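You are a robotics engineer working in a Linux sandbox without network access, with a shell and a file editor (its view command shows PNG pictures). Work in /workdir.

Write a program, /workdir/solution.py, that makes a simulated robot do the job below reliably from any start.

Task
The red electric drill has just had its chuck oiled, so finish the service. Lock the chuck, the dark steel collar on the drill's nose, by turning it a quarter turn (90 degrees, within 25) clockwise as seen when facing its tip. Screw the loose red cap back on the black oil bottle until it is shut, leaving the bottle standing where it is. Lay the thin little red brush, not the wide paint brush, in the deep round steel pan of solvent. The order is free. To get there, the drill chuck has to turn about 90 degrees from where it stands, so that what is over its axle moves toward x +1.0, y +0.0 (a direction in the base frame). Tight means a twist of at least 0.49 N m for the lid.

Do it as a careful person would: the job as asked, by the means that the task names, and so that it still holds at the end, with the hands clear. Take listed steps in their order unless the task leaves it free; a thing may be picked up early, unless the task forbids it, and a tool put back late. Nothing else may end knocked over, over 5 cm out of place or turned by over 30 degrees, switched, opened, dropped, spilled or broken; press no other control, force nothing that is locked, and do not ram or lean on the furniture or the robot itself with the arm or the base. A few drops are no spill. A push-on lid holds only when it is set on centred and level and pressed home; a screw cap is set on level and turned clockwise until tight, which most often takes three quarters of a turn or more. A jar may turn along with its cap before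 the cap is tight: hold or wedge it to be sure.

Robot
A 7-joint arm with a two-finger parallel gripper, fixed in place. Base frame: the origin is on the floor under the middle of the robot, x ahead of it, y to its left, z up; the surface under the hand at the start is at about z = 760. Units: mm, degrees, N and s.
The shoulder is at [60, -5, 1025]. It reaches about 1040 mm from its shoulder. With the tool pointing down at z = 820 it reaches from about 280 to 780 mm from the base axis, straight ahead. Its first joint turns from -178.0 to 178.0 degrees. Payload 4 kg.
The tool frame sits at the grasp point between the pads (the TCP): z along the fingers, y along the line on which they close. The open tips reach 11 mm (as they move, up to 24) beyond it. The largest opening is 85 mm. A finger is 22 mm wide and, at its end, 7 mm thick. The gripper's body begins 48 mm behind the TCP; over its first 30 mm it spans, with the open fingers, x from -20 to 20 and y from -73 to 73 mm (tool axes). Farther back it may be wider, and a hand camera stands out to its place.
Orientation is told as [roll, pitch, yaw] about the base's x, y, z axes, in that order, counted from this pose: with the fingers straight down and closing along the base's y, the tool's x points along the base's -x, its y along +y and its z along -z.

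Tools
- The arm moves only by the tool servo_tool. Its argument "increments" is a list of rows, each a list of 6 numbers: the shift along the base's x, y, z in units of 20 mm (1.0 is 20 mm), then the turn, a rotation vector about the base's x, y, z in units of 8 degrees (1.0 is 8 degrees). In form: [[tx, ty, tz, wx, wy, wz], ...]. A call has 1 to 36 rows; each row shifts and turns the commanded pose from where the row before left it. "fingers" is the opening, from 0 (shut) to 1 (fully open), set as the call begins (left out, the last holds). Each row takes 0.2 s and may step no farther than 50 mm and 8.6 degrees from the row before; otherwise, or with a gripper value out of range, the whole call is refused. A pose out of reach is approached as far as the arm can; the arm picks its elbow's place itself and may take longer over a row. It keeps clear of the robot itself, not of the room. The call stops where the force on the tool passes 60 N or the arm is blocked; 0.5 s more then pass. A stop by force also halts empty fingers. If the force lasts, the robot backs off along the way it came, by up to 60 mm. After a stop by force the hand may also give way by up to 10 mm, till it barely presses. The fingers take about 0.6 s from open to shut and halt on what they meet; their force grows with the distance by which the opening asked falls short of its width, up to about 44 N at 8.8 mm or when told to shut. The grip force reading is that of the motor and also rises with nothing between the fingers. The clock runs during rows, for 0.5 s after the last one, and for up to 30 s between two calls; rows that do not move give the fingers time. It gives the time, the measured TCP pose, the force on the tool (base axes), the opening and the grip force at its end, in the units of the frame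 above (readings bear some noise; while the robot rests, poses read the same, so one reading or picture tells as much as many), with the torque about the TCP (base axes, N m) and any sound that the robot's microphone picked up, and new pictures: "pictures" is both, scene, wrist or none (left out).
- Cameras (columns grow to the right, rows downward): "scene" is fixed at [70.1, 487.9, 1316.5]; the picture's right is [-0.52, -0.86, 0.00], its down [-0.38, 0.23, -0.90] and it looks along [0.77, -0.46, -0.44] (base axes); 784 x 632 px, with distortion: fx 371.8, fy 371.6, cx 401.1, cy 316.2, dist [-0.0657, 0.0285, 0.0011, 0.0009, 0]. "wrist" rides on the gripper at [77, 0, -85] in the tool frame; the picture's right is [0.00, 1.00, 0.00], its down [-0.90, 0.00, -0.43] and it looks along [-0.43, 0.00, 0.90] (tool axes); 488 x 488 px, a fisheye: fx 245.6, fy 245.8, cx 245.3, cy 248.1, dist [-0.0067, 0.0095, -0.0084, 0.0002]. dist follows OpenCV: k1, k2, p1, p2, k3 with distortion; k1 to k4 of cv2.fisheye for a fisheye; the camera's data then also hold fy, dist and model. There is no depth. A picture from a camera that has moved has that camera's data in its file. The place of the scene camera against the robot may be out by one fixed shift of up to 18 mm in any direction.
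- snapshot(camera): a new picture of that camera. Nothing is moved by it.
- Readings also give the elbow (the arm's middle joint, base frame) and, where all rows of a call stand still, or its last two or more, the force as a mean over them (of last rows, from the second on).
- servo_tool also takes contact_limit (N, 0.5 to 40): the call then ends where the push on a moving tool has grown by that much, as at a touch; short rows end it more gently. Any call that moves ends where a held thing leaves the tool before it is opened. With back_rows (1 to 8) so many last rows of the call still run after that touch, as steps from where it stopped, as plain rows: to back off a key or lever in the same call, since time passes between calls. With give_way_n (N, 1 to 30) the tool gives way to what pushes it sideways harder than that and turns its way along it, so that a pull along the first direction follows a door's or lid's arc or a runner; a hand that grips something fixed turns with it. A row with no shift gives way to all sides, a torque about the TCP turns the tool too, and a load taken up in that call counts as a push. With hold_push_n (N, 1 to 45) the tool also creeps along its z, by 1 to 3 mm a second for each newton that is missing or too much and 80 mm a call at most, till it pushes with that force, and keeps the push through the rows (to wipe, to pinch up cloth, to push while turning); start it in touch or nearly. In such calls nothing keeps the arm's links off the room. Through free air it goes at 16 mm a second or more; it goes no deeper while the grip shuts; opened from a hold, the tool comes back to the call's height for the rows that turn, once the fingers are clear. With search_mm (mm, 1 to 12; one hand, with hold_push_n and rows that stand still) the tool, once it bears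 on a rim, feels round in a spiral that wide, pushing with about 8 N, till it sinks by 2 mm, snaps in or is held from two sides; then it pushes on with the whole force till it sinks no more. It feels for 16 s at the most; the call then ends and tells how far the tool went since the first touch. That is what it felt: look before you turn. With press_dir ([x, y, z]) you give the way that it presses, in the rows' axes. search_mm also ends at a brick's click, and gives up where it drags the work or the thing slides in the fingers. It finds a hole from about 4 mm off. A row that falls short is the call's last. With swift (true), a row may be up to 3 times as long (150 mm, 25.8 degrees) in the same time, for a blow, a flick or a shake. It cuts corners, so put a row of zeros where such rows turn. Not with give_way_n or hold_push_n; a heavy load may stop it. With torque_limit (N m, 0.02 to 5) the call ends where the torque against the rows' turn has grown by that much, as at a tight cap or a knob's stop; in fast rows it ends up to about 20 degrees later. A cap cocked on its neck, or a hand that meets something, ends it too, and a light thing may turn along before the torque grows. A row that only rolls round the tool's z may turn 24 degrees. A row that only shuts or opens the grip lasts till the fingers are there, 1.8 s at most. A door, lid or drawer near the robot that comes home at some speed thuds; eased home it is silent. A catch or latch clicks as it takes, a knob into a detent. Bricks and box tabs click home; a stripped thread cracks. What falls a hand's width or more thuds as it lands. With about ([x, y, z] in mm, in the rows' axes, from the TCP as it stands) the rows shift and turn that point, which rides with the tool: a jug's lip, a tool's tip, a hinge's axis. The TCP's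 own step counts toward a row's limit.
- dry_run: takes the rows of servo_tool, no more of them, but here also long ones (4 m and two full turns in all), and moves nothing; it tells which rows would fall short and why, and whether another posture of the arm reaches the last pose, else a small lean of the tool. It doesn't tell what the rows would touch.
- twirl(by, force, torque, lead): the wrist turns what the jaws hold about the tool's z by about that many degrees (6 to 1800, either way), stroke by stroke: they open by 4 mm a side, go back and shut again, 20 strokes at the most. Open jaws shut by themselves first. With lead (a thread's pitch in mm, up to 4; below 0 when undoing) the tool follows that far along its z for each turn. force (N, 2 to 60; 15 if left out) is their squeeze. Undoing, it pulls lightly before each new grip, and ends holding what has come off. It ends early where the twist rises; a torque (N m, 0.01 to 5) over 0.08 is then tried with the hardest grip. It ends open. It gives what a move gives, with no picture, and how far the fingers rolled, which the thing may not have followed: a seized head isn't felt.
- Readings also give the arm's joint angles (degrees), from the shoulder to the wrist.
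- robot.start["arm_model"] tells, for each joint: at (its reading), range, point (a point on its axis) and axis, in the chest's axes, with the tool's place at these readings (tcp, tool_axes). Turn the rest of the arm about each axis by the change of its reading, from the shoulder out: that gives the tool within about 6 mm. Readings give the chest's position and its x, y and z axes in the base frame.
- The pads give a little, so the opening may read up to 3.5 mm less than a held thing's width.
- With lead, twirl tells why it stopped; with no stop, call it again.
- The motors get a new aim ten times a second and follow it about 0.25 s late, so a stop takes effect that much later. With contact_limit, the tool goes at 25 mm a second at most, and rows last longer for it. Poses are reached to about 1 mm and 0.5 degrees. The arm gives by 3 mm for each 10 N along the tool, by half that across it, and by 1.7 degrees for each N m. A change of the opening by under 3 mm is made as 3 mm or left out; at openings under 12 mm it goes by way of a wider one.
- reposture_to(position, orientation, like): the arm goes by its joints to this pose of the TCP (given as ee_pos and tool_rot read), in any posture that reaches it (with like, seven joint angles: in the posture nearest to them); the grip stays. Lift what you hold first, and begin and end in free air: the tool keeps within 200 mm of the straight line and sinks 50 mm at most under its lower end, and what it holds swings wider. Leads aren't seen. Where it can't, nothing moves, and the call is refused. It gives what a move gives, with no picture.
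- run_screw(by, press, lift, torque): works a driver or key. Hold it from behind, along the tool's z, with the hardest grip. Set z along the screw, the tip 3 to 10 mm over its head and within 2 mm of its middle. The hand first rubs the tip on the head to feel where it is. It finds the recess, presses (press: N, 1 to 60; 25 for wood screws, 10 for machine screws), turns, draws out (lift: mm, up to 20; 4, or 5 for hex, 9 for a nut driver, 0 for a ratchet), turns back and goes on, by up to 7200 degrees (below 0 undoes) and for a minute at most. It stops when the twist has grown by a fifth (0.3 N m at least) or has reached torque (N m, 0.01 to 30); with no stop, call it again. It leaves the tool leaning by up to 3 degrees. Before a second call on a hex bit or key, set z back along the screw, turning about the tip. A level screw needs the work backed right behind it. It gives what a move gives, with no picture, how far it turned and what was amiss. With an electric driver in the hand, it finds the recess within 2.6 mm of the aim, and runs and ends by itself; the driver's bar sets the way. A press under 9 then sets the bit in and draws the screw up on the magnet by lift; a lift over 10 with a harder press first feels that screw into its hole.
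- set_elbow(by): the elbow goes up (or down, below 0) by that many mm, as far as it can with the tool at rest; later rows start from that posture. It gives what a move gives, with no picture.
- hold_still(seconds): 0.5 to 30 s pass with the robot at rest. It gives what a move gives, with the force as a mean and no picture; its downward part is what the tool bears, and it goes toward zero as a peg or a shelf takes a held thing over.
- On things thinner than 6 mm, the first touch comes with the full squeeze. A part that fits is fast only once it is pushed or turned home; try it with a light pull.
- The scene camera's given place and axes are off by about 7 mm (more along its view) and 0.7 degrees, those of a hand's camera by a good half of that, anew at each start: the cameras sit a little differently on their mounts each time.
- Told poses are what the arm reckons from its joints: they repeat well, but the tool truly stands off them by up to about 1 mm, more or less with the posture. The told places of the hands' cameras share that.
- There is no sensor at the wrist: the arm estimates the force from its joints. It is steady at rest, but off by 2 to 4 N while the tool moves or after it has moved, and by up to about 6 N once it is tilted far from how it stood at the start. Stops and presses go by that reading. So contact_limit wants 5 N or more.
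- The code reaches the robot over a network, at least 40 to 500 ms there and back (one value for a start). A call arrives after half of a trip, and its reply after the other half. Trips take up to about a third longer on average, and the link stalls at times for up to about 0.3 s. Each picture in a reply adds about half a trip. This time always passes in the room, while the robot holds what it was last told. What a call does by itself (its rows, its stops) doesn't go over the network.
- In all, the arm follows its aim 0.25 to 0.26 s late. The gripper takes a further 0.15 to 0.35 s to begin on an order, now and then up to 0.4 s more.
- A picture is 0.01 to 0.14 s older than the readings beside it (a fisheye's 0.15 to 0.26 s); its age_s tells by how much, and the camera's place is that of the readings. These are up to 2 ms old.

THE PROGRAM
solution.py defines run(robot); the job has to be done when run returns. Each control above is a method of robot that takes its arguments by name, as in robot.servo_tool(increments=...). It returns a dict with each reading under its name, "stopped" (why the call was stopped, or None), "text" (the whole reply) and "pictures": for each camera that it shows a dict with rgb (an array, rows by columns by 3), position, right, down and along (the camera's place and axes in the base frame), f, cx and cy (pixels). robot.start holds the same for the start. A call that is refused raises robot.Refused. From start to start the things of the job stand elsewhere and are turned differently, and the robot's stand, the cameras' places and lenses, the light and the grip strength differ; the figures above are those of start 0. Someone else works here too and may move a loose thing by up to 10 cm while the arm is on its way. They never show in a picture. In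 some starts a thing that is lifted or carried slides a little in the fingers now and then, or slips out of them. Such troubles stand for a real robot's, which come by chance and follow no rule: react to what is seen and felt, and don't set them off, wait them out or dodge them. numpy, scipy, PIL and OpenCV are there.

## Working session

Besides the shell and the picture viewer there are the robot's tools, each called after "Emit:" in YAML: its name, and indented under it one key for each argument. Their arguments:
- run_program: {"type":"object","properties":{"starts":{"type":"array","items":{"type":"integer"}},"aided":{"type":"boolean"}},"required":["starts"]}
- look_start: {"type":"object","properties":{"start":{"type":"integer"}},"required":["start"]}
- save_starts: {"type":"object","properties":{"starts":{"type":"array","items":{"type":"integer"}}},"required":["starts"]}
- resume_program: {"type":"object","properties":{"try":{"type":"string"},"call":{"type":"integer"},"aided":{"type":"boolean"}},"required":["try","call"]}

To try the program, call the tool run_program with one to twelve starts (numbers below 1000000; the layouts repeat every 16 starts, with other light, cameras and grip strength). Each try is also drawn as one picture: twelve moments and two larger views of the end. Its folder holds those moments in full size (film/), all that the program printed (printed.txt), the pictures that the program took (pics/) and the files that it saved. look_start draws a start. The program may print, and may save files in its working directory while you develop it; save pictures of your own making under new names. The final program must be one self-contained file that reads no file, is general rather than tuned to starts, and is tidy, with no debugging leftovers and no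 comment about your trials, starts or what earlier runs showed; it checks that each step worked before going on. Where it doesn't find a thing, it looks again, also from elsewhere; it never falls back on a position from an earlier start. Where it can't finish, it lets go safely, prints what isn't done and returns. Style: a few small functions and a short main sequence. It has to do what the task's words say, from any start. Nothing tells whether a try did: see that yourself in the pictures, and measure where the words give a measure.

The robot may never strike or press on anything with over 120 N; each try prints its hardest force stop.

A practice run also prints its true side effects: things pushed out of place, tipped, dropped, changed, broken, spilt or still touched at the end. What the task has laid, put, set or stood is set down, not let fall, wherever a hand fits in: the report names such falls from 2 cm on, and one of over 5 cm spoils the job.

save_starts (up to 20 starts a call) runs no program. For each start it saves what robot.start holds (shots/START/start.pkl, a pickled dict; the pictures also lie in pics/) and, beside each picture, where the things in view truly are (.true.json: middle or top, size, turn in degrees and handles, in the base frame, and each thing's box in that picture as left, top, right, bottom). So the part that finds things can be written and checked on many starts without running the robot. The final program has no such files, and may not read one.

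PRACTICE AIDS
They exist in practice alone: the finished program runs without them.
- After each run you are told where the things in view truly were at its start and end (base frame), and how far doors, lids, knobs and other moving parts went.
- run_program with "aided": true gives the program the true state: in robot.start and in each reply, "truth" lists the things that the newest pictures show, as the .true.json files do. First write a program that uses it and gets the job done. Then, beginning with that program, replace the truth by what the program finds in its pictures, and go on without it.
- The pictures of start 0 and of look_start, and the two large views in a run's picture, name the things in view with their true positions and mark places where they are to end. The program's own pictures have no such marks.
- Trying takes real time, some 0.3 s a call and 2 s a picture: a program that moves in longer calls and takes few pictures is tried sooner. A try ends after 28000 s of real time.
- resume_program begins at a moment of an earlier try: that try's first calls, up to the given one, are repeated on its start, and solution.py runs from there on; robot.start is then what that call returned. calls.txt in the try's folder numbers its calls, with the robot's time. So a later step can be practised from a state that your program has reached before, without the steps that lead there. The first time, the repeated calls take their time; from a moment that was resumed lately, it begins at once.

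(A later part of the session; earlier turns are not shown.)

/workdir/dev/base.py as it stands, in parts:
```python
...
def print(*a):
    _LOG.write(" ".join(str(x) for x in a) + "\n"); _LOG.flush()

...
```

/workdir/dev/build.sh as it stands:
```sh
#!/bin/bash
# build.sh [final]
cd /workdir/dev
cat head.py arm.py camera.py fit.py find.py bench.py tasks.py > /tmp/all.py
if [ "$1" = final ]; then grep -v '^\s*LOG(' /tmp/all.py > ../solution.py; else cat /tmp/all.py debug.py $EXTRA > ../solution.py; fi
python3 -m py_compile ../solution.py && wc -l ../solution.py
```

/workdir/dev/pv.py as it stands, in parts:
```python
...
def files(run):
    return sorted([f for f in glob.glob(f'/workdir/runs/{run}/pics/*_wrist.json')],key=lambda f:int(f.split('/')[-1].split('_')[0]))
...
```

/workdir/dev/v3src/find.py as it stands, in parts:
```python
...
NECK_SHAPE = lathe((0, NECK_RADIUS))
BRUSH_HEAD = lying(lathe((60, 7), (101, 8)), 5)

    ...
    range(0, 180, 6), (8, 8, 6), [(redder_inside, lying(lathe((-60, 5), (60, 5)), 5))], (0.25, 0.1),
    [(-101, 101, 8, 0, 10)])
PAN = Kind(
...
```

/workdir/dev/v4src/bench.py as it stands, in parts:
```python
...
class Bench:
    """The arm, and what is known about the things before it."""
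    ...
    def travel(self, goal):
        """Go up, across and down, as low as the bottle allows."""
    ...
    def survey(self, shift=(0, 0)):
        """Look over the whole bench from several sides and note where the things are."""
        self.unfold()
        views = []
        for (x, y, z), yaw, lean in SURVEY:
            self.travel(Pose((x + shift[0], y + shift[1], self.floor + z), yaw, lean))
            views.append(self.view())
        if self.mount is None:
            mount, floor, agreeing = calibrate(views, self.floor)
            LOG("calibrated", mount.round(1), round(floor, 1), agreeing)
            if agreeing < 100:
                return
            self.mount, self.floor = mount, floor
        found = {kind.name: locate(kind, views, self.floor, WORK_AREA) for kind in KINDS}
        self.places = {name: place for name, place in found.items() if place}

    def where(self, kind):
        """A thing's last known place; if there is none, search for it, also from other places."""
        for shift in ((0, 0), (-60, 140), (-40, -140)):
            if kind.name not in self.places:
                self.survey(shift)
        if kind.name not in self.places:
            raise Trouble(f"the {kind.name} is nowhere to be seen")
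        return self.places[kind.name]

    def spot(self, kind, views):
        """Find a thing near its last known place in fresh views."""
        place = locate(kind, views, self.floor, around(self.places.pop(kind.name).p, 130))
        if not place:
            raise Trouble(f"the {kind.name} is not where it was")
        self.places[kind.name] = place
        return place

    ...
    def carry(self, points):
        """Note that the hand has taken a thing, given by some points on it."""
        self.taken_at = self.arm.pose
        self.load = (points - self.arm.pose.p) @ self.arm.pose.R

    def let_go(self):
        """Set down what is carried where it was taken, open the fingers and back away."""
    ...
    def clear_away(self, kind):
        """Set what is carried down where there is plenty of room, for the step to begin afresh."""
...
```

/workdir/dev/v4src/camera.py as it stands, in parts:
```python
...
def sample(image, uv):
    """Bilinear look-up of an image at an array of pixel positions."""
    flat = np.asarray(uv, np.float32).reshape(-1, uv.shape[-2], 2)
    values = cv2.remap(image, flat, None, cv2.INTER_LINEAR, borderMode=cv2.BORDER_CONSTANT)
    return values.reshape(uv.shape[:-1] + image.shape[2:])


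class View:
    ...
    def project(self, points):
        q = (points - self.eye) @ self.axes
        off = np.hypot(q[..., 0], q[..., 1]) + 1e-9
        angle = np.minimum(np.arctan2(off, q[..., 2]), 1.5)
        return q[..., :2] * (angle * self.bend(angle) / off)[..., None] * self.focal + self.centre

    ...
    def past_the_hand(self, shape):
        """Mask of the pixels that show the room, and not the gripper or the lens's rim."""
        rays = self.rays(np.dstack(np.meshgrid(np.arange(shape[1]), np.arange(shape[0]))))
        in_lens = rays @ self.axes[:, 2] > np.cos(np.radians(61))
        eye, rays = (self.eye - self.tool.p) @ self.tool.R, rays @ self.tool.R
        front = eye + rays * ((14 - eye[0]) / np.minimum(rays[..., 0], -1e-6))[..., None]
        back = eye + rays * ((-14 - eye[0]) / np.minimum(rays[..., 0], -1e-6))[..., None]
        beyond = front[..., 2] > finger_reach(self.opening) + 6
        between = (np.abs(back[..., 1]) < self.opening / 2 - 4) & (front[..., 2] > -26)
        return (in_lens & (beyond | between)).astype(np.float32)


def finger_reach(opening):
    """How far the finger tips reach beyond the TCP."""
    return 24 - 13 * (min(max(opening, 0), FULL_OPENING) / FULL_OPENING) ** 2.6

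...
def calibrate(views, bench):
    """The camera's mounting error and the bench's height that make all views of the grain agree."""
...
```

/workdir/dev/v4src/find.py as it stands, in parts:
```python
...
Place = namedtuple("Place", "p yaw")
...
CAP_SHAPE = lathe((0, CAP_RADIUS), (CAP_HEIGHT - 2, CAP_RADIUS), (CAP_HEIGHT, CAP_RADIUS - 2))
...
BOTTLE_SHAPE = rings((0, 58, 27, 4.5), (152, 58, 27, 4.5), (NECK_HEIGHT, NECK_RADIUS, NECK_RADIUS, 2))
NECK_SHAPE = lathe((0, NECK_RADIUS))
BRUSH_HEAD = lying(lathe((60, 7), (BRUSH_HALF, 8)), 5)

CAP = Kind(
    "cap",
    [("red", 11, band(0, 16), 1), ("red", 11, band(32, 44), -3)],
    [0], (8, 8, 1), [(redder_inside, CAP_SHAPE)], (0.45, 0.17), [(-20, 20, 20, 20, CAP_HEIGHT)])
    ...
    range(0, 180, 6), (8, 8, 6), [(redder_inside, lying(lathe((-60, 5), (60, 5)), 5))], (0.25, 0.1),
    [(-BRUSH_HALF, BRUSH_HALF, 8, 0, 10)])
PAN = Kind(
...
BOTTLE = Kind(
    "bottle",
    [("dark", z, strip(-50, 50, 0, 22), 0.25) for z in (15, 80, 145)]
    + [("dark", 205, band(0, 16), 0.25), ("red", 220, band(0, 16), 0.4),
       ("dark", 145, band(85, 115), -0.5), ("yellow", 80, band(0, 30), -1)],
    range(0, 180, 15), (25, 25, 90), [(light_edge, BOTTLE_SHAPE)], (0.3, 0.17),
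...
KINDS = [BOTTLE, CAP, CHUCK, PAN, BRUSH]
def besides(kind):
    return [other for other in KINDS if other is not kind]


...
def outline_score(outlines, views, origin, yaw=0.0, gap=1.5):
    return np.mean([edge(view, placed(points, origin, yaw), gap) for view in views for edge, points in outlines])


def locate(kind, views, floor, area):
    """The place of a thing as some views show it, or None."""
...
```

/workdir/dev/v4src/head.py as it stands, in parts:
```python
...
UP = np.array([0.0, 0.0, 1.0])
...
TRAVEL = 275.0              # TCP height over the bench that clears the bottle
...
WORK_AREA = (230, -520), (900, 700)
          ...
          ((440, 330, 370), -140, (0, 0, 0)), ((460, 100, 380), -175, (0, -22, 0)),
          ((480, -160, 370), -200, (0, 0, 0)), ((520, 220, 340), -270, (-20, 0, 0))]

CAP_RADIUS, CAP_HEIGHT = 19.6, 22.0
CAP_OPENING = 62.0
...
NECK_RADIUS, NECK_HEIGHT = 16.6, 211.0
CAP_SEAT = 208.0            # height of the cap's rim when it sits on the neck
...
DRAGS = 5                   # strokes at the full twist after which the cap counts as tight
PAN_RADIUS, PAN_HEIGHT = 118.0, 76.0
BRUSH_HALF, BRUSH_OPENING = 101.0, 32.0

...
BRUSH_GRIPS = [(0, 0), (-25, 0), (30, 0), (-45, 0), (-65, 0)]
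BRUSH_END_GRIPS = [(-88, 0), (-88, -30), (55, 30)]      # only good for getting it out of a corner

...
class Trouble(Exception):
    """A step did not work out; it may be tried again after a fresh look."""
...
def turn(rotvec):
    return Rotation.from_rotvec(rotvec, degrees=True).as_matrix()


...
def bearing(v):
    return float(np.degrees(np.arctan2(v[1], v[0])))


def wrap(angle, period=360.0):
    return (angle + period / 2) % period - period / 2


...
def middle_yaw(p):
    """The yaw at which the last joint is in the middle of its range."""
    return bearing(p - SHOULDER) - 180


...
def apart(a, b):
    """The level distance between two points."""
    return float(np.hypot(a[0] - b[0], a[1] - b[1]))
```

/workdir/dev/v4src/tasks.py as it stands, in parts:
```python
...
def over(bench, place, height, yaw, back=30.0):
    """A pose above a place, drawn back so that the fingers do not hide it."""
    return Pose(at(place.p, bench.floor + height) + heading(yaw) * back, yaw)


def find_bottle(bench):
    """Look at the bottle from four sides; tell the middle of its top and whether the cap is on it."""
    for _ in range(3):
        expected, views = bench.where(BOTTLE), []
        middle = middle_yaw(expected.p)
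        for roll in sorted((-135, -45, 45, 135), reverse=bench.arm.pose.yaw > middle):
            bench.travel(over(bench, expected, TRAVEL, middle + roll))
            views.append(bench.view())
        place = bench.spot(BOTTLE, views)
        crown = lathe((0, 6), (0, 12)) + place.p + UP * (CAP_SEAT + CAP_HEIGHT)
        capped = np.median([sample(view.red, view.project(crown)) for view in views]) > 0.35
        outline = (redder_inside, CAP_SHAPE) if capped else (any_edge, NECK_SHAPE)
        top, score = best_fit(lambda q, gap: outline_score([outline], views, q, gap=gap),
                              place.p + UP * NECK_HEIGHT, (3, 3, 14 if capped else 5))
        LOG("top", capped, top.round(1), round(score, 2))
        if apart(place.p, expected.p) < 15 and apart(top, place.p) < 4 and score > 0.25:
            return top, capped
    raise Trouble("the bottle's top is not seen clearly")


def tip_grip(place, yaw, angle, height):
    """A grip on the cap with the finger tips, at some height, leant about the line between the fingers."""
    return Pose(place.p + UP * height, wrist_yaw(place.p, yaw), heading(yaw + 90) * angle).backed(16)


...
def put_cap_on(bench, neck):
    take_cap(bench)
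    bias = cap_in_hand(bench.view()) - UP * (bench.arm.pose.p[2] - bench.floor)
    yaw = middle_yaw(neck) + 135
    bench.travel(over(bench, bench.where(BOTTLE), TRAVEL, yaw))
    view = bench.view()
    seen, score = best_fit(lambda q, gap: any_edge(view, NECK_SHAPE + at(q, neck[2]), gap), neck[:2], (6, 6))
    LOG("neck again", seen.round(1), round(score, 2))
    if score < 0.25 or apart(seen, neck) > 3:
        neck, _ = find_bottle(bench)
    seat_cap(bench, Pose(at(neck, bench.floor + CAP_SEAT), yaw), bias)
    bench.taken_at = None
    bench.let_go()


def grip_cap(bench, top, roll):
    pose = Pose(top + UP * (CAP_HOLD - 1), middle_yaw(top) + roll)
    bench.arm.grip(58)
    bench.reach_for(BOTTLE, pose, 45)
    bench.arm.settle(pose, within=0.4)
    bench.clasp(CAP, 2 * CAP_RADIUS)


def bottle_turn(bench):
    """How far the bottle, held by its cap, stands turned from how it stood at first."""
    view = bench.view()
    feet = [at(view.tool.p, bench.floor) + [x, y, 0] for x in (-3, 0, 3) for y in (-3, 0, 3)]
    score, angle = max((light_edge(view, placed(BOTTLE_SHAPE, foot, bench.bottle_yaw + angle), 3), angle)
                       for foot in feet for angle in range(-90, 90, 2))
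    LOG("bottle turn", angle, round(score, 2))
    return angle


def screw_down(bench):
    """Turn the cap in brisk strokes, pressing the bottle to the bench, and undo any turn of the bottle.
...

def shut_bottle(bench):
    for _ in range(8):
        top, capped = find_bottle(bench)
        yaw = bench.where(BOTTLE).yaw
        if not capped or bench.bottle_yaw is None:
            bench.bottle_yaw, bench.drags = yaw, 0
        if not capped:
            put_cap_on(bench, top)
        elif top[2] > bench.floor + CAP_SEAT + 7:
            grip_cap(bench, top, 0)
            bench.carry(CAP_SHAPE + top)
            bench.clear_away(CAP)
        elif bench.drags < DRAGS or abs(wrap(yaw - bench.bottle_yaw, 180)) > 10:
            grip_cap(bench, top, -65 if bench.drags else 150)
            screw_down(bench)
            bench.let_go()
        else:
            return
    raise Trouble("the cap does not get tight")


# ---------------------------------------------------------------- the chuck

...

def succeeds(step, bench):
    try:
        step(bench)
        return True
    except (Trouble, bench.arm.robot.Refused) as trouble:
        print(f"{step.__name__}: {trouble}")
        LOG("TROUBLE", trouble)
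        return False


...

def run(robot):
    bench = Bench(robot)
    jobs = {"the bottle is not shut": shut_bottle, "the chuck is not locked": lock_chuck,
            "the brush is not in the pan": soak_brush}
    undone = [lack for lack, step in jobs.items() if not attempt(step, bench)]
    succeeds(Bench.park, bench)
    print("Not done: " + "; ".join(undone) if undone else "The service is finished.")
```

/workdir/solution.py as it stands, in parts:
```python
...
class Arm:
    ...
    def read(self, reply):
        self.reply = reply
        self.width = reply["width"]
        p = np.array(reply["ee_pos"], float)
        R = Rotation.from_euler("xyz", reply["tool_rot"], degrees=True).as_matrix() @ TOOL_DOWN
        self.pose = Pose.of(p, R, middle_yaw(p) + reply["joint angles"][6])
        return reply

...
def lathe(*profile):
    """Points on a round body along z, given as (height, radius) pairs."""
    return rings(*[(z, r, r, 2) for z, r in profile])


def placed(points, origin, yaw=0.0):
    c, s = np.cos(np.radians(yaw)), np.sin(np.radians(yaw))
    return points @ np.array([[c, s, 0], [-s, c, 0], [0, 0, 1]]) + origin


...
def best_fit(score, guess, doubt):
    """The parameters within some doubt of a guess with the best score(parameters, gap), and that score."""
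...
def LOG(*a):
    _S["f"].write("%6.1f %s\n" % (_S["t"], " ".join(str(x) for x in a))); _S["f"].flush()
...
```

```bash
cd /workdir/dev; python3 - <<'EOF'
import re
def sub(f,a,b):
    s=open(f).read(); assert s.count(a)==1,(f,a,s.count(a)); open(f,'w').write(s.replace(a,b))
sub('head.py','BRUSH_HALF, BRUSH_OPENING = 101.0, 32.0','BRUSH_HALF, BRUSH_OPENING = 81.0, 32.0')
sub('head.py','BRUSH_END_GRIPS = [(-88, 0), (-88, -30), (55, 30)] ','BRUSH_END_GRIPS = [(-78, 0), (-60, -30), (55, 30)] ')
sub('head.py','''((520, 220, 340), -270, (-20, 0, 0))]
''','''((520, 220, 340), -270, (-20, 0, 0))]
SURVEY_SHIFTS = [(0, 0), (-60, 140), (-40, -140)]       # for looking again from elsewhere
''')
sub('find.py','lathe((60, 7), (BRUSH_HALF, 8))','lathe((60, 7), (101, 8))')
sub('find.py','[(-BRUSH_HALF, BRUSH_HALF, 8, 0, 10)])','[(-101, 101, 8, 0, 10)])')
sub('camera.py','''        return (in_lens & (beyond | between)).astype(np.float32)
''','''        return (in_lens & (beyond | between)).astype(np.float32)

    def blank(self, points):
        """Count what lies behind a convex body, given by some points on it, as not seen."""
        cv2.fillConvexPoly(self.free, cv2.convexHull(self.project(points).round().astype(np.int32)), 0)
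''')
sub('bench.py','''        found = {kind.name: locate(kind, views, self.floor, WORK_AREA) for kind in KINDS}
        self.places = {name: place for name, place in found.items() if place}
''','''        bottle = locate(BOTTLE, views, self.floor, WORK_AREA)
        for view in views if bottle else []:
            view.blank(placed(BOTTLE_SHAPE, *bottle))
        found = {kind.name: locate(kind, views, self.floor, WORK_AREA) for kind in besides(BOTTLE)}
        self.places = {name: place for name, place in {BOTTLE.name: bottle, **found}.items() if place}
''')
sub('bench.py','for shift in ((0, 0), (-60, 140), (-40, -140)):','for shift in SURVEY_SHIFTS:')
s=open('tasks.py').read()
a=s.index('def find_bottle'); b=s.index('def tip_grip')
s=s[:a]+'''def circle_bottle(bench):
    """Look at the bottle from four sides, until its place holds; tell that place and the views."""
    for _ in range(3):
        expected, views = bench.where(BOTTLE), []
        middle = middle_yaw(expected.p)
        for roll in sorted((-135, -45, 45, 135), reverse=bench.arm.pose.yaw > middle):
            bench.travel(over(bench, expected, TRAVEL, middle + roll))
            views.append(bench.view())
        bottle = bench.spot(BOTTLE, views)
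        if apart(bottle.p, expected.p) < 15:
            return bottle, views
    raise Trouble("the bottle does not stay in one place")


def is_capped(bottle, views):
    crown = lathe((0, 6), (0, 12)) + bottle.p + UP * (CAP_SEAT + CAP_HEIGHT)
    return np.median([sample(view.red, view.project(crown)) for view in views]) > 0.35


def bottle_top(bottle, views, capped=False):
    """The middle of the bottle's mouth or, if it is capped, of the cap's rim."""
    outline = (redder_inside, CAP_SHAPE) if capped else (any_edge, NECK_SHAPE)
    top, score = best_fit(lambda q, gap: outline_score([outline], views, q, gap=gap),
                          bottle.p + UP * NECK_HEIGHT, (3, 3, 14 if capped else 5))
    LOG("top", capped, top.round(1), round(score, 2))
    if apart(top, bottle.p) > 4 or score < 0.25:
        raise Trouble("the bottle's top is not seen clearly")
    return top


def perched_cap(bottle, views):
    """The place of the cap, with the axis of its tilt, if it is perched on the neck and not seated; else None."""
    def score(q, gap):
        shape = (CAP_SHAPE - UP * CAP_HEIGHT / 2) @ turn((q[3], q[4], 0)).T + UP * CAP_HEIGHT / 2
        return outline_score([(redder_inside, shape)], views, q[:3], gap=gap)

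    fit, _ = best_fit(score, (*(bottle.p + UP * NECK_HEIGHT), 0, 0), (10, 10, 14, 35, 35))
    LOG("perch", (fit[:3] - bottle.p).round(1), fit[3:].round())
    return Place(fit[:3], bearing(fit[3:])) if fit[2] > bottle.p[2] + CAP_SEAT + 6 else None


'''+s[b:]
open('tasks.py','w').write(s)
sub('tasks.py','        neck, _ = find_bottle(bench)\n','        neck = bottle_top(*circle_bottle(bench))\n')
sub('tasks.py','''def bottle_turn(bench):''','''def lift_cap_off(bench, perch):
    """Take a perched cap by the ends of the axis of its tilt and set it down on the bench."""
    grip_cap(bench, perch.p, wrap(perch.yaw + 90 - middle_yaw(perch.p), 180))
    bench.carry(CAP_SHAPE + perch.p)
    bench.clear_away(CAP)


def bottle_turn(bench):''')
s=open('tasks.py').read()
a=s.index('def shut_bottle'); b=s.index('# ---------------------------------------------------------------- the chuck')
s=s[:a]+'''def shut_bottle(bench):
    for _ in range(8):
        bottle, views = circle_bottle(bench)
        capped = is_capped(bottle, views)
        perch = capped and perched_cap(bottle, views)
        if not capped or bench.bottle_yaw is None:
            bench.bottle_yaw, bench.drags = bottle.yaw, 0
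        if not capped:
            put_cap_on(bench, bottle_top(bottle, views))
        elif perch:
            lift_cap_off(bench, perch)
        elif bench.drags < DRAGS or abs(wrap(bottle.yaw - bench.bottle_yaw, 180)) > 10:
            grip_cap(bench, bottle_top(bottle, views, capped), -65 if bench.drags else 150)
            screw_down(bench)
            bench.let_go()
        else:
            return
    raise Trouble("the cap does not get tight")


'''+s[b:]
a=s.index('def succeeds'); b=s.index('def run(')
s=s[:a]+'''def succeeds(step, bench, *arguments):
    try:
        step(bench, *arguments)
        return True
    except (Trouble, bench.arm.robot.Refused) as trouble:
        print(f"{step.__name__}: {trouble}")
        LOG("TROUBLE", trouble)
        return False


def attempt(step, bench):
    """Try a step until it has worked, letting go and looking over the bench afresh after each trouble."""
    for shift in SURVEY_SHIFTS * 2:
        if succeeds(step, bench):
            return True
        succeeds(Bench.let_go, bench)
        succeeds(Bench.survey, bench, shift)
    return False


'''+s[b:]
open('tasks.py','w').write(s)
EOF
./build.sh
cat > regress.py <<'EOF'
import sys,glob,re,numpy as np
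from multiprocessing import Pool
sys.path.insert(0,'/workdir'); sys.path.insert(0,'/workdir/dev')
import solution as S, pv, cv2
cv2.setNumThreads(1)
def one(run):
    out=[]; S.LOG=lambda *a: out.append(a)
    fs=[f for f in pv.files(run) if not f.split('/')[-1].startswith('000')][:6]
    views=[];tint=None
    for f in fs:
        views.append(pv.view(f,85,np.zeros(6),tint)); tint=views[-1].tint
    m,floor,n=S.calibrate(views,760)
    b=S.locate(S.BOTTLE,views,floor,S.WORK_AREA)
    for k in S.besides(S.BOTTLE): S.locate(k,views,floor,S.WORK_AREA)
    for v in views: v.blank(S.placed(S.BOTTLE_SHAPE,*b))
    for k in S.besides(S.BOTTLE): S.locate(k,views,floor,S.WORK_AREA)
    return run+' %d '%n+' | '.join('%s d%.1f %.2f>%.2f %.2f>%.2f'%(a[1],S.apart(a[3],c[3]),a[4],c[4],a[5],c[5]) for a,c in zip(out[1:5],out[5:9]))
runs=[r.split('/')[-1] for r in sorted(glob.glob('/workdir/runs/*')) if int(r.split('start')[1])>=100]
with Pool(4) as p:
    for l in p.imap(one,runs): print(l,flush=True)
EOF
nproc; timeout 570 python3 regress.py
```

```text
1172 ../solution.py
2
017_start100 656 cap d0.0 0.89>0.89 0.57>0.57 | chuck d0.2 0.84>0.84 0.27>0.25 | pan d0.1 0.81>0.82 0.46>0.46 | brush d0.0 0.83>0.83 0.49>0.49
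017_start101 718 cap d0.0 0.89>0.89 0.30>0.30 | chuck d0.5 0.71>0.77 0.25>0.23 | pan d0.0 0.91>0.91 0.52>0.52 | brush d0.0 0.78>0.78 0.22>0.22
017_start102 714 cap d0.0 0.94>0.94 0.42>0.42 | chuck d0.4 0.80>0.79 0.24>0.22 | pan d0.0 0.75>0.75 0.47>0.47 | brush d0.0 0.83>0.83 0.25>0.25
017_start103 663 cap d0.0 0.90>0.90 0.30>0.30 | chuck d0.1 0.76>0.76 0.29>0.29 | pan d0.0 0.91>0.91 0.49>0.49 | brush d0.0 0.84>0.84 0.33>0.33
017_start104 683 cap d0.0 0.94>0.94 0.42>0.42 | chuck d0.1 0.77>0.79 0.23>0.25 | pan d0.0 0.85>0.85 0.49>0.49 | brush d0.0 0.88>0.88 0.41>0.41
017_start105 676 cap d0.0 0.92>0.92 0.35>0.35 | chuck d0.2 0.74>0.75 0.19>0.19 | pan d0.0 0.87>0.87 0.37>0.37 | brush d0.0 0.75>0.75 0.38>0.38
017_start106 787 cap d0.0 0.90>0.90 0.26>0.26 | chuck d0.2 0.78>0.81 0.28>0.28 | pan d0.0 0.88>0.88 0.36>0.36 | brush d0.0 0.80>0.80 0.32>0.32
017_start107 641 cap d0.0 0.90>0.90 0.29>0.29 | chuck d0.2 0.77>0.77 0.27>0.26 | pan d0.1 0.82>0.83 0.52>0.51 | brush d0.0 0.84>0.84 0.42>0.42
017_start108 529 cap d0.0 0.79>0.79 0.24>0.24 | chuck d2.0 0.63>0.75 0.13>0.13 | pan d0.0 0.90>0.90 0.49>0.49 | brush d0.0 0.80>0.80 0.30>0.30
017_start109 546 cap d0.0 0.94>0.94 0.39>0.39 | chuck d0.1 0.74>0.78 0.21>0.21 | pan d0.0 0.82>0.82 0.44>0.44 | brush d0.0 0.82>0.82 0.38>0.38
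017_start110 619 cap d0.0 0.94>0.94 0.47>0.47 | chuck d3.4 0.73>0.84 0.17>0.17 | pan d0.0 0.86>0.86 0.51>0.51 | brush d0.0 0.85>0.85 0.32>0.32
017_start111 639 cap d0.0 0.89>0.89 0.51>0.51 | chuck d0.5 0.81>0.80 0.23>0.22 | pan d0.0 0.82>0.82 0.48>0.48 | brush d0.0 0.79>0.79 0.47>0.47
018_start101 698 cap d0.0 0.89>0.89 0.30>0.30 | chuck d0.3 0.72>0.77 0.25>0.24 | pan d0.0 0.91>0.91 0.52>0.52 | brush d0.0 0.79>0.79 0.22>0.22
019_start107 636 cap d0.0 0.90>0.90 0.29>0.29 | chuck d0.2 0.77>0.77 0.27>0.26 | pan d0.1 0.81>0.83 0.52>0.51 | brush d0.0 0.84>0.84 0.42>0.42
020_start2000 785 cap d0.0 0.94>0.94 0.40>0.40 | chuck d0.2 0.75>0.77 0.21>0.21 | pan d0.0 0.87>0.87 0.37>0.37 | brush d0.0 0.83>0.83 0.38>0.38
020_start2001 700 cap d0.0 0.94>0.94 0.41>0.41 | chuck d0.1 0.76>0.79 0.23>0.22 | pan d0.0 0.87>0.87 0.37>0.37 | brush d0.0 0.77>0.77 0.32>0.32
020_start2002 676 cap d0.0 0.91>0.91 0.27>0.27 | chuck d0.2 0.77>0.80 0.29>0.28 | pan d0.1 0.86>0.86 0.43>0.43 | brush d0.0 0.83>0.83 0.47>0.47
020_start2003 910 cap d0.0 0.94>0.94 0.48>0.48 | chuck d0.1 0.77>0.84 0.25>0.24 | pan d0.0 0.88>0.88 0.31>0.31 | brush d0.3 0.79>0.91 0.43>0.42
020_start3108 490 cap d0.0 0.88>0.88 0.50>0.50 | chuck d0.1 0.83>0.83 0.24>0.22 | pan d0.0 0.82>0.83 0.42>0.41 | brush d0.0 0.80>0.80 0.42>0.42
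020_start3109 679 cap d0.0 0.90>0.90 0.32>0.32 | chuck d0.3 0.73>0.78 0.25>0.24 | pan d0.0 0.92>0.92 0.52>0.52 | brush d0.0 0.78>0.78 0.23>0.23
020_start3110 699 cap d0.0 0.94>0.94 0.44>0.44 | chuck d0.1 0.82>0.81 0.25>0.24 | pan d0.0 0.71>0.71 0.49>0.49 | brush d0.0 0.84>0.84 0.25>0.25
020_start3111 581 cap d0.0 0.89>0.89 0.30>0.30 | chuck d0.1 0.77>0.77 0.29>0.29 | pan d0.0 0.91>0.91 0.51>0.51 | brush d0.0 0.85>0.85 0.34>0.34
020_start4216 679 cap d0.0 0.92>0.92 0.42>0.42 | chuck d0.1 0.76>0.77 0.22>0.23 | pan d0.1 0.82>0.82 0.49>0.49 | brush d0.0 0.87>0.87 0.40>0.40
020_start4217 643 cap d0.0 0.90>0.90 0.40>0.40 | chuck d0.3 0.76>0.76 0.21>0.21 | pan d0.0 0.87>0.87 0.41>0.41 | brush d0.0 0.78>0.78 0.42>0.42
020_start4218 803 cap d0.0 0.91>0.91 0.28>0.28 | chuck d0.1 0.79>0.81 0.30>0.29 | pan d0.0 0.88>0.88 0.39>0.39 | brush d0.0 0.83>0.83 0.33>0.33
020_start4219 723 cap d0.0 0.90>0.90 0.32>0.32 | chuck d0.1 0.79>0.79 0.30>0.29 | pan d0.1 0.81>0.83 0.58>0.57 | brush d0.0 0.86>0.86 0.47>0.47
021_start4219 717 cap d0.0 0.89>0.89 0.33>0.33 | chuck d0.0 0.79>0.79 0.30>0.29 | pan d0.1 0.81>0.82 0.57>0.56 | brush d0.0 0.87>0.87 0.47>0.47
021_start51020 657 cap d0.0 0.71>0.71 0.25>0.25 | chuck d1.1 0.64>0.74 0.14>0.13 | pan d0.0 0.91>0.91 0.49>0.49 | brush d0.0 0.79>0.79 0.33>0.33
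021_start51021 682 cap d0.0 0.94>0.94 0.49>0.49 | chuck d0.1 0.77>0.81 0.26>0.26 | pan d0.0 0.80>0.80 0.53>0.53 | brush d0.0 0.84>0.84 0.46>0.46
021_start51022 600 cap d0.0 0.94>0.94 0.43>0.43 | chuck d10.2 0.73>0.83 0.20>0.17 | pan d0.0 0.82>0.82 0.49>0.49 | brush d0.0 0.83>0.83 0.29>0.29
021_start51023 685 cap d0.0 0.90>0.90 0.49>0.49 | chuck d0.1 0.82>0.81 0.23>0.23 | pan d0.0 0.86>0.86 0.47>0.47 | brush d0.0 0.79>0.79 0.46>0.46
021_start62000 830 cap d0.0 0.94>0.94 0.43>0.43 | chuck d0.1 0.78>0.80 0.23>0.23 | pan d0.0 0.88>0.88 0.40>0.40 | brush d0.0 0.85>0.85 0.40>0.40
021_start62001 851 cap d0.0 0.94>0.94 0.41>0.41 | chuck d0.0 0.77>0.80 0.24>0.24 | pan d0.0 0.88>0.88 0.38>0.38 | brush d0.0 0.78>0.78 0.33>0.33
021_start62002 684 cap d0.0 0.91>0.91 0.26>0.26 | chuck d0.1 0.77>0.79 0.28>0.26 | pan d0.1 0.89>0.89 0.41>0.41 | brush d0.0 0.79>0.79 0.43>0.43
021_start62003 877 cap d0.0 0.94>0.94 0.50>0.50 | chuck d0.3 0.76>0.83 0.23>0.22 | pan d0.0 0.87>0.87 0.32>0.32 | brush d0.0 0.79>0.90 0.41>0.41
021_start73012 627 cap d0.0 0.90>0.90 0.58>0.58 | chuck d0.1 0.85>0.85 0.27>0.25 | pan d0.0 0.85>0.86 0.47>0.46 | brush d0.0 0.86>0.86 0.51>0.51
021_start73013 674 cap d0.0 0.81>0.81 0.28>0.28 | chuck d0.6 0.68>0.74 0.25>0.22 | pan d0.0 0.88>0.88 0.51>0.51 | brush d0.0 0.76>0.76 0.21>0.21
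021_start73014 727 cap d0.0 0.94>0.94 0.44>0.44 | chuck d0.1 0.82>0.81 0.26>0.24 | pan d0.0 0.77>0.77 0.51>0.51 | brush d0.0 0.83>0.83 0.26>0.26
022_start73013 250 cap d0.0 0.62>0.62 0.29>0.29 | chuck d104.8 0.83>0.79 0.13>0.09 | pan d0.0 0.71>0.71 0.44>0.44 | brush d0.0 0.73>0.73 0.41>0.41
023_start73013 1005 cap d0.0 0.65>0.65 0.18>0.18 | chuck d161.7 0.86>0.77 0.11>0.35 | pan d0.0 0.69>0.69 0.27>0.27 | brush d0.0 0.64>0.64 0.39>0.39
024_start73013 1045 cap d0.0 0.64>0.64 0.19>0.19 | chuck d168.2 0.83>0.77 0.10>0.35 | pan d0.0 0.69>0.69 0.27>0.27 | brush d0.0 0.67>0.67 0.40>0.40
025_start73013 676 cap d0.0 0.89>0.89 0.28>0.28 | chuck d0.2 0.70>0.72 0.26>0.26 | pan d0.0 0.82>0.82 0.50>0.50 | brush d0.0 0.79>0.79 0.32>0.32
```

```bash
cd /workdir/dev; python3 - <<'EOF'
import sys,glob,numpy as np
sys.path.insert(0,'/workdir'); sys.path.insert(0,'/workdir/dev')
import solution as S, pv
S.LOG=lambda *a: print(*a)
for run in ('021_start51022','017_start110','017_start108'):
    fs=[f for f in pv.files(run) if not f.split('/')[-1].startswith('000')][:6]
    views=[];tint=None
    for f in fs:
        views.append(pv.view(f,85,np.zeros(6),tint)); tint=views[-1].tint
    m,floor,n=S.calibrate(views,760)
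    b=S.locate(S.BOTTLE,views,floor,S.WORK_AREA)
    S.locate(S.CHUCK,views,floor,S.WORK_AREA)
    for v in views: v.blank(S.placed(S.BOTTLE_SHAPE,*b))
    S.locate(S.CHUCK,views,floor,S.WORK_AREA)
EOF
for s in 14 12; do grep -h -m1 'pic 0' ../runs/*_start$s/log.txt | head -1; done; EXTRA=x8.py ./build.sh
```

```text
locate bottle 6 [601.9 220.7  68.7] 0.67 0.41
locate chuck 6 [649.2 333.1  89.8] 0.73 0.2
locate chuck 6 [647.7 343.2  88.9] 0.83 0.17
locate bottle 6 [603.5 221.3  68.2] 0.68 0.46
locate chuck 6 [645.4 344.4  87.3] 0.73 0.17
locate chuck 6 [648.7 345.1  88.6] 0.84 0.17
locate bottle 6 [593.8 319.4 -29.9] 0.58 0.4
locate chuck 6 [590.9 445.6  86.7] 0.63 0.13
locate chuck 6 [592.8 446.3  87.5] 0.75 0.13
  17.2   [4] pic 0 bottle[604, 220, 871]/67.0 lid[420, 330, 771]/-90.0 chuck[650, 331, 793]/-0.0 brush[413, -117, 765]/-49.0 pan[644, -38, 798]/-159.0
  17.7   [4] pic 0 bottle[595, 318, 871]/150.0 chuck[600, 431, 793]/-0.0 brush[378, 249, 765]/98.0 pan[538, -1, 798]/-113.0
1209 ../solution.py
```

Emit:
run_program:
  starts: [1,2,3,7,8,13]
  aided: true

```text
start 1: the program ran to its end; ended at 644 s after 355 calls; force stops 0; side effects: none; picture: runs/028_start1/film.png
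truly, at the start (base frame, mm): drill chuck middle [650.0, 381.0, 793.0], turned to -0.0 degrees (shut 0.0, open 360.0); motor oil bottle middle [615.0, 203.0, 871.0], turned -27.0 degrees; small grease brush middle [403.0, 273.0, 765.0], turned -178.0 degrees; parts wash pan middle [587.0, -175.0, 798.0], turned -27.0 degrees; lid middle [420.0, 380.0, 771.0], turned -90.0 degrees
truly, at the end (base frame, mm): drill chuck middle [649.0, 380.0, 793.0], turned to -91.4 degrees (shut 0.0, open 360.0); motor oil bottle middle [617.0, 202.0, 871.0], turned -26.0 degrees; parts wash pan middle [587.0, -175.0, 798.0], turned -27.0 degrees; lid middle [617.0, 202.0, 976.0], turned -51.0 degrees
truly, parts that move: drill chuck turns from 0 (shut) to 360 (open) degrees: -0 at the start, -91.4 to -0 on the way, -91.4 at the end; drill trigger slides from 0 (shut) to 6 (open) mm: -0 at the start, -0 to -0 on the way, -0 at the end; roller lever turns from 0 (shut) to 18 (open) degrees: 0.1 at the start, 0.1 to 0.1 on the way, 0.1 at the end; selector wheel turns from -36 (shut) to 36 (open) degrees: 0 at the start, 0 to 0 on the way, 0 at the end; lever roller turns from 0 (shut) to 360 (open) degrees: 0.1 at the start, 0.1 to 0.1 on the way, 0.1 at the end
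shut_bottle: dropped
shut_bottle: the cap lay awkwardly and has been moved
The service is finished.

start 2: the program ran to its end; ended at 835 s after 437 calls; force stops 0; side effects: none; picture: runs/028_start2/film.png
truly, at the start (base frame, mm): drill chuck middle [600.0, 331.0, 793.0], turned to -0.0 degrees (shut 0.0, open 360.0); motor oil bottle middle [570.0, 171.0, 871.0], turned -112.0 degrees; small grease brush middle [423.0, 207.0, 765.0], turned 77.0 degrees; parts wash pan middle [578.0, -90.0, 798.0], turned -13.0 degrees
truly, at the end (base frame, mm): drill chuck middle [600.0, 331.0, 793.0], turned to -91.1 degrees (shut 0.0, open 360.0); motor oil bottle middle [569.0, 170.0, 871.0], turned -110.0 degrees; parts wash pan middle [578.0, -90.0, 798.0], turned -13.0 degrees; lid middle [569.0, 170.0, 976.0], turned -134.0 degrees
truly, parts that move: drill chuck turns from 0 (shut) to 360 (open) degrees: -0 at the start, -91.4 to -0 on the way, -91.1 at the end; drill trigger slides from 0 (shut) to 6 (open) mm: -0 at the start, -0 to -0 on the way, -0 at the end; roller lever turns from 0 (shut) to 18 (open) degrees: 0.1 at the start, 0.1 to 0.1 on the way, 0.1 at the end; selector wheel turns from -36 (shut) to 36 (open) degrees: 0 at the start, 0 to 0 on the way, 0 at the end; lever roller turns from 0 (shut) to 360 (open) degrees: 0.1 at the start, 0.1 to 0.1 on the way, 0.1 at the end
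shut_bottle: dropped
shut_bottle: the cap lay awkwardly and has been moved
shut_bottle: a move was cut short: stopped in row 12: the held thing left the tool; the commanded pose is now the measured one
shut_bottle: the cap lay awkwardly and has been moved
The service is finished.

start 3: the program ran to its end; ended at 619 s after 371 calls; force stops 0; side effects: none; picture: runs/028_start3/film.png
truly, at the start (base frame, mm): drill chuck middle [650.0, 331.0, 793.0], turned to -0.0 degrees (shut 0.0, open 360.0); motor oil bottle middle [602.0, 206.0, 871.0], turned 85.0 degrees; small grease brush middle [626.0, 49.0, 765.0], turned -168.0 degrees; parts wash pan middle [572.0, -248.0, 798.0], turned 174.0 degrees
truly, at the end (base frame, mm): drill chuck middle [649.0, 329.0, 793.0], turned to -90.3 degrees (shut 0.0, open 360.0); motor oil bottle middle [602.0, 207.0, 871.0], turned 86.0 degrees; parts wash pan middle [572.0, -248.0, 798.0], turned 174.0 degrees; lid middle [602.0, 207.0, 976.0], turned -31.0 degrees
truly, parts that move: drill chuck turns from 0 (shut) to 360 (open) degrees: -0 at the start, -90.3 to -0 on the way, -90.3 at the end; drill trigger slides from 0 (shut) to 6 (open) mm: -0 at the start, -0 to -0 on the way, -0 at the end; roller lever turns from 0 (shut) to 18 (open) degrees: 0.1 at the start, 0.1 to 0.1 on the way, 0.1 at the end; lever roller turns from 0 (shut) to 360 (open) degrees: 0.1 at the start, 0.1 to 0.1 on the way, 0.1 at the end; selector wheel turns from -36 (shut) to 36 (open) degrees: 0 at the start, 0 to 0 on the way, 0 at the end
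shut_bottle: dropped
shut_bottle: the cap lay awkwardly and has been moved
soak_brush: the fingers closed to 0 mm and not on the brush
The service is finished.

start 7: the program ran to its end; ended at 552 s after 318 calls; force stops 0; side effects: none; picture: runs/028_start7/film.png
truly, at the start (base frame, mm): drill chuck middle [600.0, 381.0, 793.0], turned to -0.0 degrees (shut 0.0, open 360.0); motor oil bottle middle [664.0, 208.0, 871.0], turned -174.0 degrees; small grease brush middle [362.0, 248.0, 765.0], turned 72.0 degrees; parts wash pan middle [580.0, -60.0, 798.0], turned -38.0 degrees
truly, at the end (base frame, mm): drill chuck middle [601.0, 381.0, 793.0], turned to -92.6 degrees (shut 0.0, open 360.0); motor oil bottle middle [665.0, 207.0, 871.0], turned -174.0 degrees; parts wash pan middle [584.0, -60.0, 798.0], turned -38.0 degrees; lid middle [665.0, 207.0, 976.0], turned 26.0 degrees
truly, parts that move: drill chuck turns from 0 (shut) to 360 (open) degrees: -0 at the start, -92.6 to -0 on the way, -92.6 at the end; drill trigger slides from 0 (shut) to 6 (open) mm: -0 at the start, -0 to -0 on the way, -0 at the end; roller lever turns from 0 (shut) to 18 (open) degrees: 0.1 at the start, 0.1 to 0.1 on the way, 0.1 at the end; selector wheel turns from -36 (shut) to 36 (open) degrees: 0 at the start, 0 to 0 on the way, 0 at the end; lever roller turns from 0 (shut) to 360 (open) degrees: 0.1 at the start, 0.1 to 0.1 on the way, 0.1 at the end
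soak_brush: dropped
soak_brush: the brush lay awkwardly and has been moved
The service is finished.

start 8: the program ran to its end; ended at 740 s after 403 calls; force stops 0; side effects: grease brush was dropped, not set down; small grease brush was let fall 20 cm into its place; picture: runs/028_start8/film.png
truly, at the start (base frame, mm): drill chuck middle [650.0, 381.0, 793.0], turned to -0.0 degrees (shut 0.0, open 360.0); motor oil bottle middle [640.0, 196.0, 871.0], turned 160.0 degrees; small grease brush middle [387.0, 119.0, 765.0], turned 31.0 degrees; parts wash pan middle [662.0, -55.0, 798.0], turned 84.0 degrees
truly, at the end (base frame, mm): drill chuck middle [650.0, 381.0, 793.0], turned to -91.6 degrees (shut 0.0, open 360.0); motor oil bottle middle [639.0, 194.0, 871.0], turned 162.0 degrees; small grease brush middle [621.0, 143.0, 765.0], turned -19.0 degrees; parts wash pan middle [662.0, -55.0, 798.0], turned 84.0 degrees; lid middle [639.0, 194.0, 976.0], turned -24.0 degrees
truly, parts that move: drill chuck turns from 0 (shut) to 360 (open) degrees: -0 at the start, -91.6 to -0 on the way, -91.6 at the end; drill trigger slides from 0 (shut) to 6 (open) mm: -0 at the start, -0 to -0 on the way, -0 at the end; roller lever turns from 0 (shut) to 18 (open) degrees: 0.1 at the start, 0.1 to 0.1 on the way, 0.1 at the end; selector wheel turns from -36 (shut) to 36 (open) degrees: 0 at the start, 0 to 0 on the way, 0 at the end; lever roller turns from 0 (shut) to 360 (open) degrees: 0.1 at the start, 0.1 to 0.1 on the way, 0.1 at the end
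soak_brush: dropped
soak_brush: there is no room for the hand at the brush
soak_brush: there is no room for the hand at the brush
soak_brush: there is no room for the hand at the brush
soak_brush: there is no room for the hand at the brush
soak_brush: there is no room for the hand at the brush
Not done: the brush is not in the pan

start 13: the program ran to its end; ended at 540 s after 297 calls; force stops 0; side effects: none; picture: runs/028_start13/film.png
truly, at the start (base frame, mm): drill chuck middle [650.0, 381.0, 793.0], turned to -0.0 degrees (shut 0.0, open 360.0); motor oil bottle middle [611.0, 219.0, 871.0], turned 30.0 degrees; small grease brush middle [453.0, -5.0, 765.0], turned 122.0 degrees; parts wash pan middle [652.0, -64.0, 798.0], turned 100.0 degrees
truly, at the end (base frame, mm): drill chuck middle [649.0, 379.0, 793.0], turned to -91.5 degrees (shut 0.0, open 360.0); motor oil bottle middle [611.0, 219.0, 871.0], turned 28.0 degrees; parts wash pan middle [652.0, -65.0, 798.0], turned 100.0 degrees; lid middle [611.0, 219.0, 976.0], turned -29.0 degrees
truly, parts that move: drill chuck turns from 0 (shut) to 360 (open) degrees: -0 at the start, -91.5 to -0 on the way, -91.5 at the end; drill trigger slides from 0 (shut) to 6 (open) mm: -0 at the start, -0 to -0 on the way, -0 at the end; roller lever turns from 0 (shut) to 18 (open) degrees: 0.1 at the start, 0.1 to 0.1 on the way, 0.1 at the end; selector wheel turns from -36 (shut) to 36 (open) degrees: 0 at the start, 0 to 0 on the way, 0 at the end; lever roller turns from 0 (shut) to 360 (open) degrees: 0.1 at the start, 0.1 to 0.1 on the way, 0.1 at the end
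soak_brush: dropped
soak_brush: the brush lay awkwardly and has been moved
The service is finished.
```

```bash
cd /workdir/dev; echo ---3; ./lg 028_start3 190 | sed -n '/stroke/,$p' | head -40; echo ---2; ./lg 028_start2 170 | sed -n '/dropped/,$p' | grep -v ' pic ' | head -50; echo ---8; ./lg 028_start8 170 | grep 'brush grip'
```

```text
---3
 456.9 stroke 8 -30 30 20
 472.7 chuck 30.9
 482.8 chuck 60.9
 493.8 chuck 89.7
 499.1   [315] pic 63 bottle[602, 207, 871]/86.0 lid[602, 207, 976]/-31.0 chuck[649, 329, 793]/-90.3 brush[626, 49, 765]/-168.0 pan[572, -248, 798]/174.0
 499.1 locate chuck 1 [647.4 328.5  89.3] 0.76 0.32
 507.5   [318] pic 64 bottle[602, 207, 871]/86.0 chuck[649, 329, 793]/-90.3 brush[626, 49, 765]/-168.0 pan[572, -248, 798]/174.0
 507.5 locate pan 1 [ 5.716e+02 -2.478e+02 -3.000e-01] 0.71 0.49
 507.5 locate brush 1 [ 526.  -301.4  179.2] 0.0 0.01
 514.0   [322] pic 65 bottle[602, 207, 871]/86.0 lid[602, 207, 976]/-31.0 chuck[649, 329, 793]/-90.3 brush[626, 49, 765]/-168.0 pan[572, -248, 798]/174.0
 514.0 locate brush 1 [644.2  53.1  12. ] 0.74 0.46
 514.0 brush grip [624.6  49.  781.5] 192 (0, 0) [34, 33, 36, 35, 44, 52, -70, 66]
 524.6 TROUBLE the fingers closed to 0 mm and not on the brush
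 539.5   [333] pic 66 bottle[602, 207, 871]/86.0 lid[602, 207, 976]/-31.0 chuck[649, 329, 793]/-90.3 brush[611, 97, 765]/-170.0 pan[572, -248, 798]/174.0
 544.4   [336] pic 67 bottle[602, 207, 871]/86.0 lid[602, 207, 976]/-31.0 chuck[649, 329, 793]/-90.3 brush[611, 97, 765]/-170.0 pan[572, -248, 798]/174.0
 548.8   [339] pic 68 bottle[602, 207, 871]/86.0 lid[602, 207, 976]/-31.0 chuck[649, 329, 793]/-90.3 brush[611, 97, 765]/-170.0 pan[572, -248, 798]/174.0
 552.6   [342] pic 69 bottle[602, 207, 871]/86.0 lid[602, 207, 976]/-31.0 chuck[649, 329, 793]/-90.3 brush[611, 97, 765]/-170.0 pan[572, -248, 798]/174.0
 556.5   [345] pic 70 bottle[602, 207, 871]/86.0 lid[602, 207, 976]/-31.0 chuck[649, 329, 793]/-90.3 brush[611, 97, 765]/-170.0 pan[572, -248, 798]/174.0
 561.5   [348] pic 71 bottle[602, 207, 871]/86.0 lid[602, 207, 976]/-31.0 chuck[649, 329, 793]/-90.3 brush[611, 97, 765]/-170.0 pan[572, -248, 798]/174.0
 561.5 locate bottle 6 [601.5 208.5  85.5] 0.82 0.38
 561.5 locate cap 6 [ 5.403e+02  4.950e+02 -5.000e-01] 0.48 0.22
 561.5 locate chuck 6 [646.8 343.7  88.8] 0.83 0.18
 561.5 locate pan 6 [ 5.721e+02 -2.475e+02 -5.000e-01] 0.87 0.29
 561.5 locate brush 6 [631.8 102.3   9.8] 0.85 0.39
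 576.0   [351] pic 72 bottle[602, 207, 871]/86.0 lid[602, 207, 976]/-31.0 chuck[649, 329, 793]/-90.3 brush[611, 97, 765]/-170.0 pan[572, -248, 798]/174.0
 576.0 locate pan 1 [ 571.3 -248.5    1.5] 0.68 0.46
 576.0 locate brush 1 [ 523.4 -300.4  174.4] 0.0 0.01
 582.7   [355] pic 73 bottle[602, 207, 871]/86.0 lid[602, 207, 976]/-31.0 chuck[649, 329, 793]/-90.3 brush[611, 97, 765]/-170.0 pan[572, -248, 798]/174.0
 582.7 locate brush 1 [630.5 100.7   9.7] 0.68 0.45
 582.7 brush grip [674.9 108.3 781.5] 190 (-65, 0) [-14, -15, -11, -3, 16, 17, -64, 20]
 599.7   [362] pic 74 bottle[602, 207, 871]/86.0 chuck[649, 329, 793]/-90.3 brush[486, -306, 889]/-146.0 pan[572, -248, 798]/174.0
 599.7 locate pan 1 [ 572.1 -248.3    1.2] 0.67 0.45
 615.3   [370] pic 75 bottle[602, 207, 871]/86.0 chuck[649, 329, 793]/-90.3 brush[573, -248, 769]/-146.0 pan[572, -248, 798]/174.0
 615.3 locate pan 1 [ 571.9 -248.4   -1. ] 0.75 0.46
 615.3 locate brush 1 [ 590.  -236.1   34. ] 0.68 0.38
---2
 109.4 # dropped [('motor oil bottle', [570.0, 171.0, 871.0], -112.0, 0), ('small grease brush', [423.0, 207.0, 765.0], 77.0, 0), ('lid', [886.0, 45.0, 771.0], 151.0, 0)]
 109.4 TROUBLE dropped
 141.9 locate bottle 6 [570.5 170.7  67.8] 0.69 0.45
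 141.9 locate cap 6 [887.2  44.5   1.3] 0.88 0.41
 141.9 locate chuck 6 [601.4 332.7  89.8] 0.82 0.27
 141.9 locate pan 6 [578.7 -91.2  -2.1] 0.88 0.38
 141.9 locate brush 6 [418.7 185.9  76.9] 0.85 0.32
 171.2 locate bottle 4 [570.5 170.4  67.4] 0.8 0.48
 171.2 top False [570.6 170.4 973.1] 0.57
 180.8 locate cap 1 [886.2  43.9  -1.4] 0.65 0.42
 180.8 side 0.23 0.41 [891.  47. -11.]
 180.8 inside 0.94
 180.8 move cap 42 [ 28. -28.   0.] 90
 195.2 clear away [ 514. -357.  791.] 120
 200.4 short 5.1 0.4
 206.6 TROUBLE the cap lay awkwardly and has been moved
 242.0 short 8.0 1.2
 243.0 locate bottle 6 [570.4 170.1  67.9] 0.56 0.4
 243.0 locate cap 6 [ 5.216e+02 -3.515e+02  3.000e-01] 0.77 0.21
 243.0 locate chuck 6 [601.1 333.   89.3] 0.87 0.32
 243.0 locate pan 6 [578.8 -92.4  -0.6] 0.85 0.33
 243.0 locate brush 6 [419.1 186.   76.8] 0.87 0.47
 271.4 locate bottle 4 [570.6 170.4  67. ] 0.79 0.47
 271.4 top False [570.  170.6 973.5] 0.56
 281.5 locate cap 1 [ 521.  -350.5   -0.7] 0.77 0.52
 281.5 side 0.33 0.52 [ 524. -350.   16.]
 281.5 inside 1.03
 304.8 in hand [-1.   1.3 25. ] 0.65
 308.6 TROUBLE a move was cut short: stopped in row 12: the held thing left the tool; the commanded pose is now the measured one
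 342.9 locate bottle 6 [570.6 170.5  67.5] 0.68 0.4
 342.9 locate cap 6 [ 5.969e+02 -4.775e+02  5.000e-01] 0.84 0.31
 342.9 locate chuck 6 [601.2 332.2  89.7] 0.73 0.19
 342.9 locate pan 6 [579.  -91.7  -0.9] 0.86 0.53
 342.9 locate brush 6 [419.1 186.9  77. ] 0.83 0.33
 372.7 locate bottle 4 [570.4 170.2  67.4] 0.8 0.48
 372.7 top False [570.6 170.3 973.5] 0.57
 383.2 locate cap 1 [ 595.6 -476.5    1. ] 0.48 0.48
 383.2 side 0.36 0.48 [ 599. -476.    3.]
 383.2 inside 0.69
 383.2 tip 82 -41
 383.2 move cap 57 [ 0. -0.  0.] 192
 394.1 clear away [ 440. -350.  791.] 86
 403.3 TROUBLE the cap lay awkwardly and has been moved
 439.0 locate bottle 6 [570.5 170.9  67.8] 0.69 0.46
 439.0 locate cap 6 [ 441.6 -351.7    0.9] 0.67 0.31
 439.0 locate chuck 6 [601.2 332.5  89.8] 0.82 0.28
 439.0 locate pan 6 [579.2 -91.7  -1.4] 0.89 0.41
 439.0 locate brush 6 [418.6 185.8  76.9] 0.86 0.34
 467.9 locate bottle 4 [570.5 170.3  67.6] 0.79 0.5
 467.9 top False [570.6 170.4 973.2] 0.59
---8
 374.0 brush grip [385.7 118.3 782.9] 31 (0, 0) [100, 125, 70, 145, 159, 165, -116, -12]
 454.8 brush grip [552.2 166.9 785.3] 342 (-60, -30) [-29, -29, -29, -28, -12, -10, -1, -62]
 513.6 brush grip [546.2 169.4 782.9] 341 (-78, 0) [-28, -27, -28, -27, -13, -11, -1, -62]
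 569.9 brush grip [558.6 165.1 782.9] 341 (-65, 0) [-28, -28, -28, -28, -13, -10, 0, -62]
 627.7 brush grip [552.3 167.1 785.3] 341 (-60, -30) [-29, -29, -29, -28, -12, -10, -1, -62]
 687.5 brush grip [546.3 169.3 782.9] 341 (-78, 0) [-28, -27, -28, -27, -13, -11, -1, -62]
```

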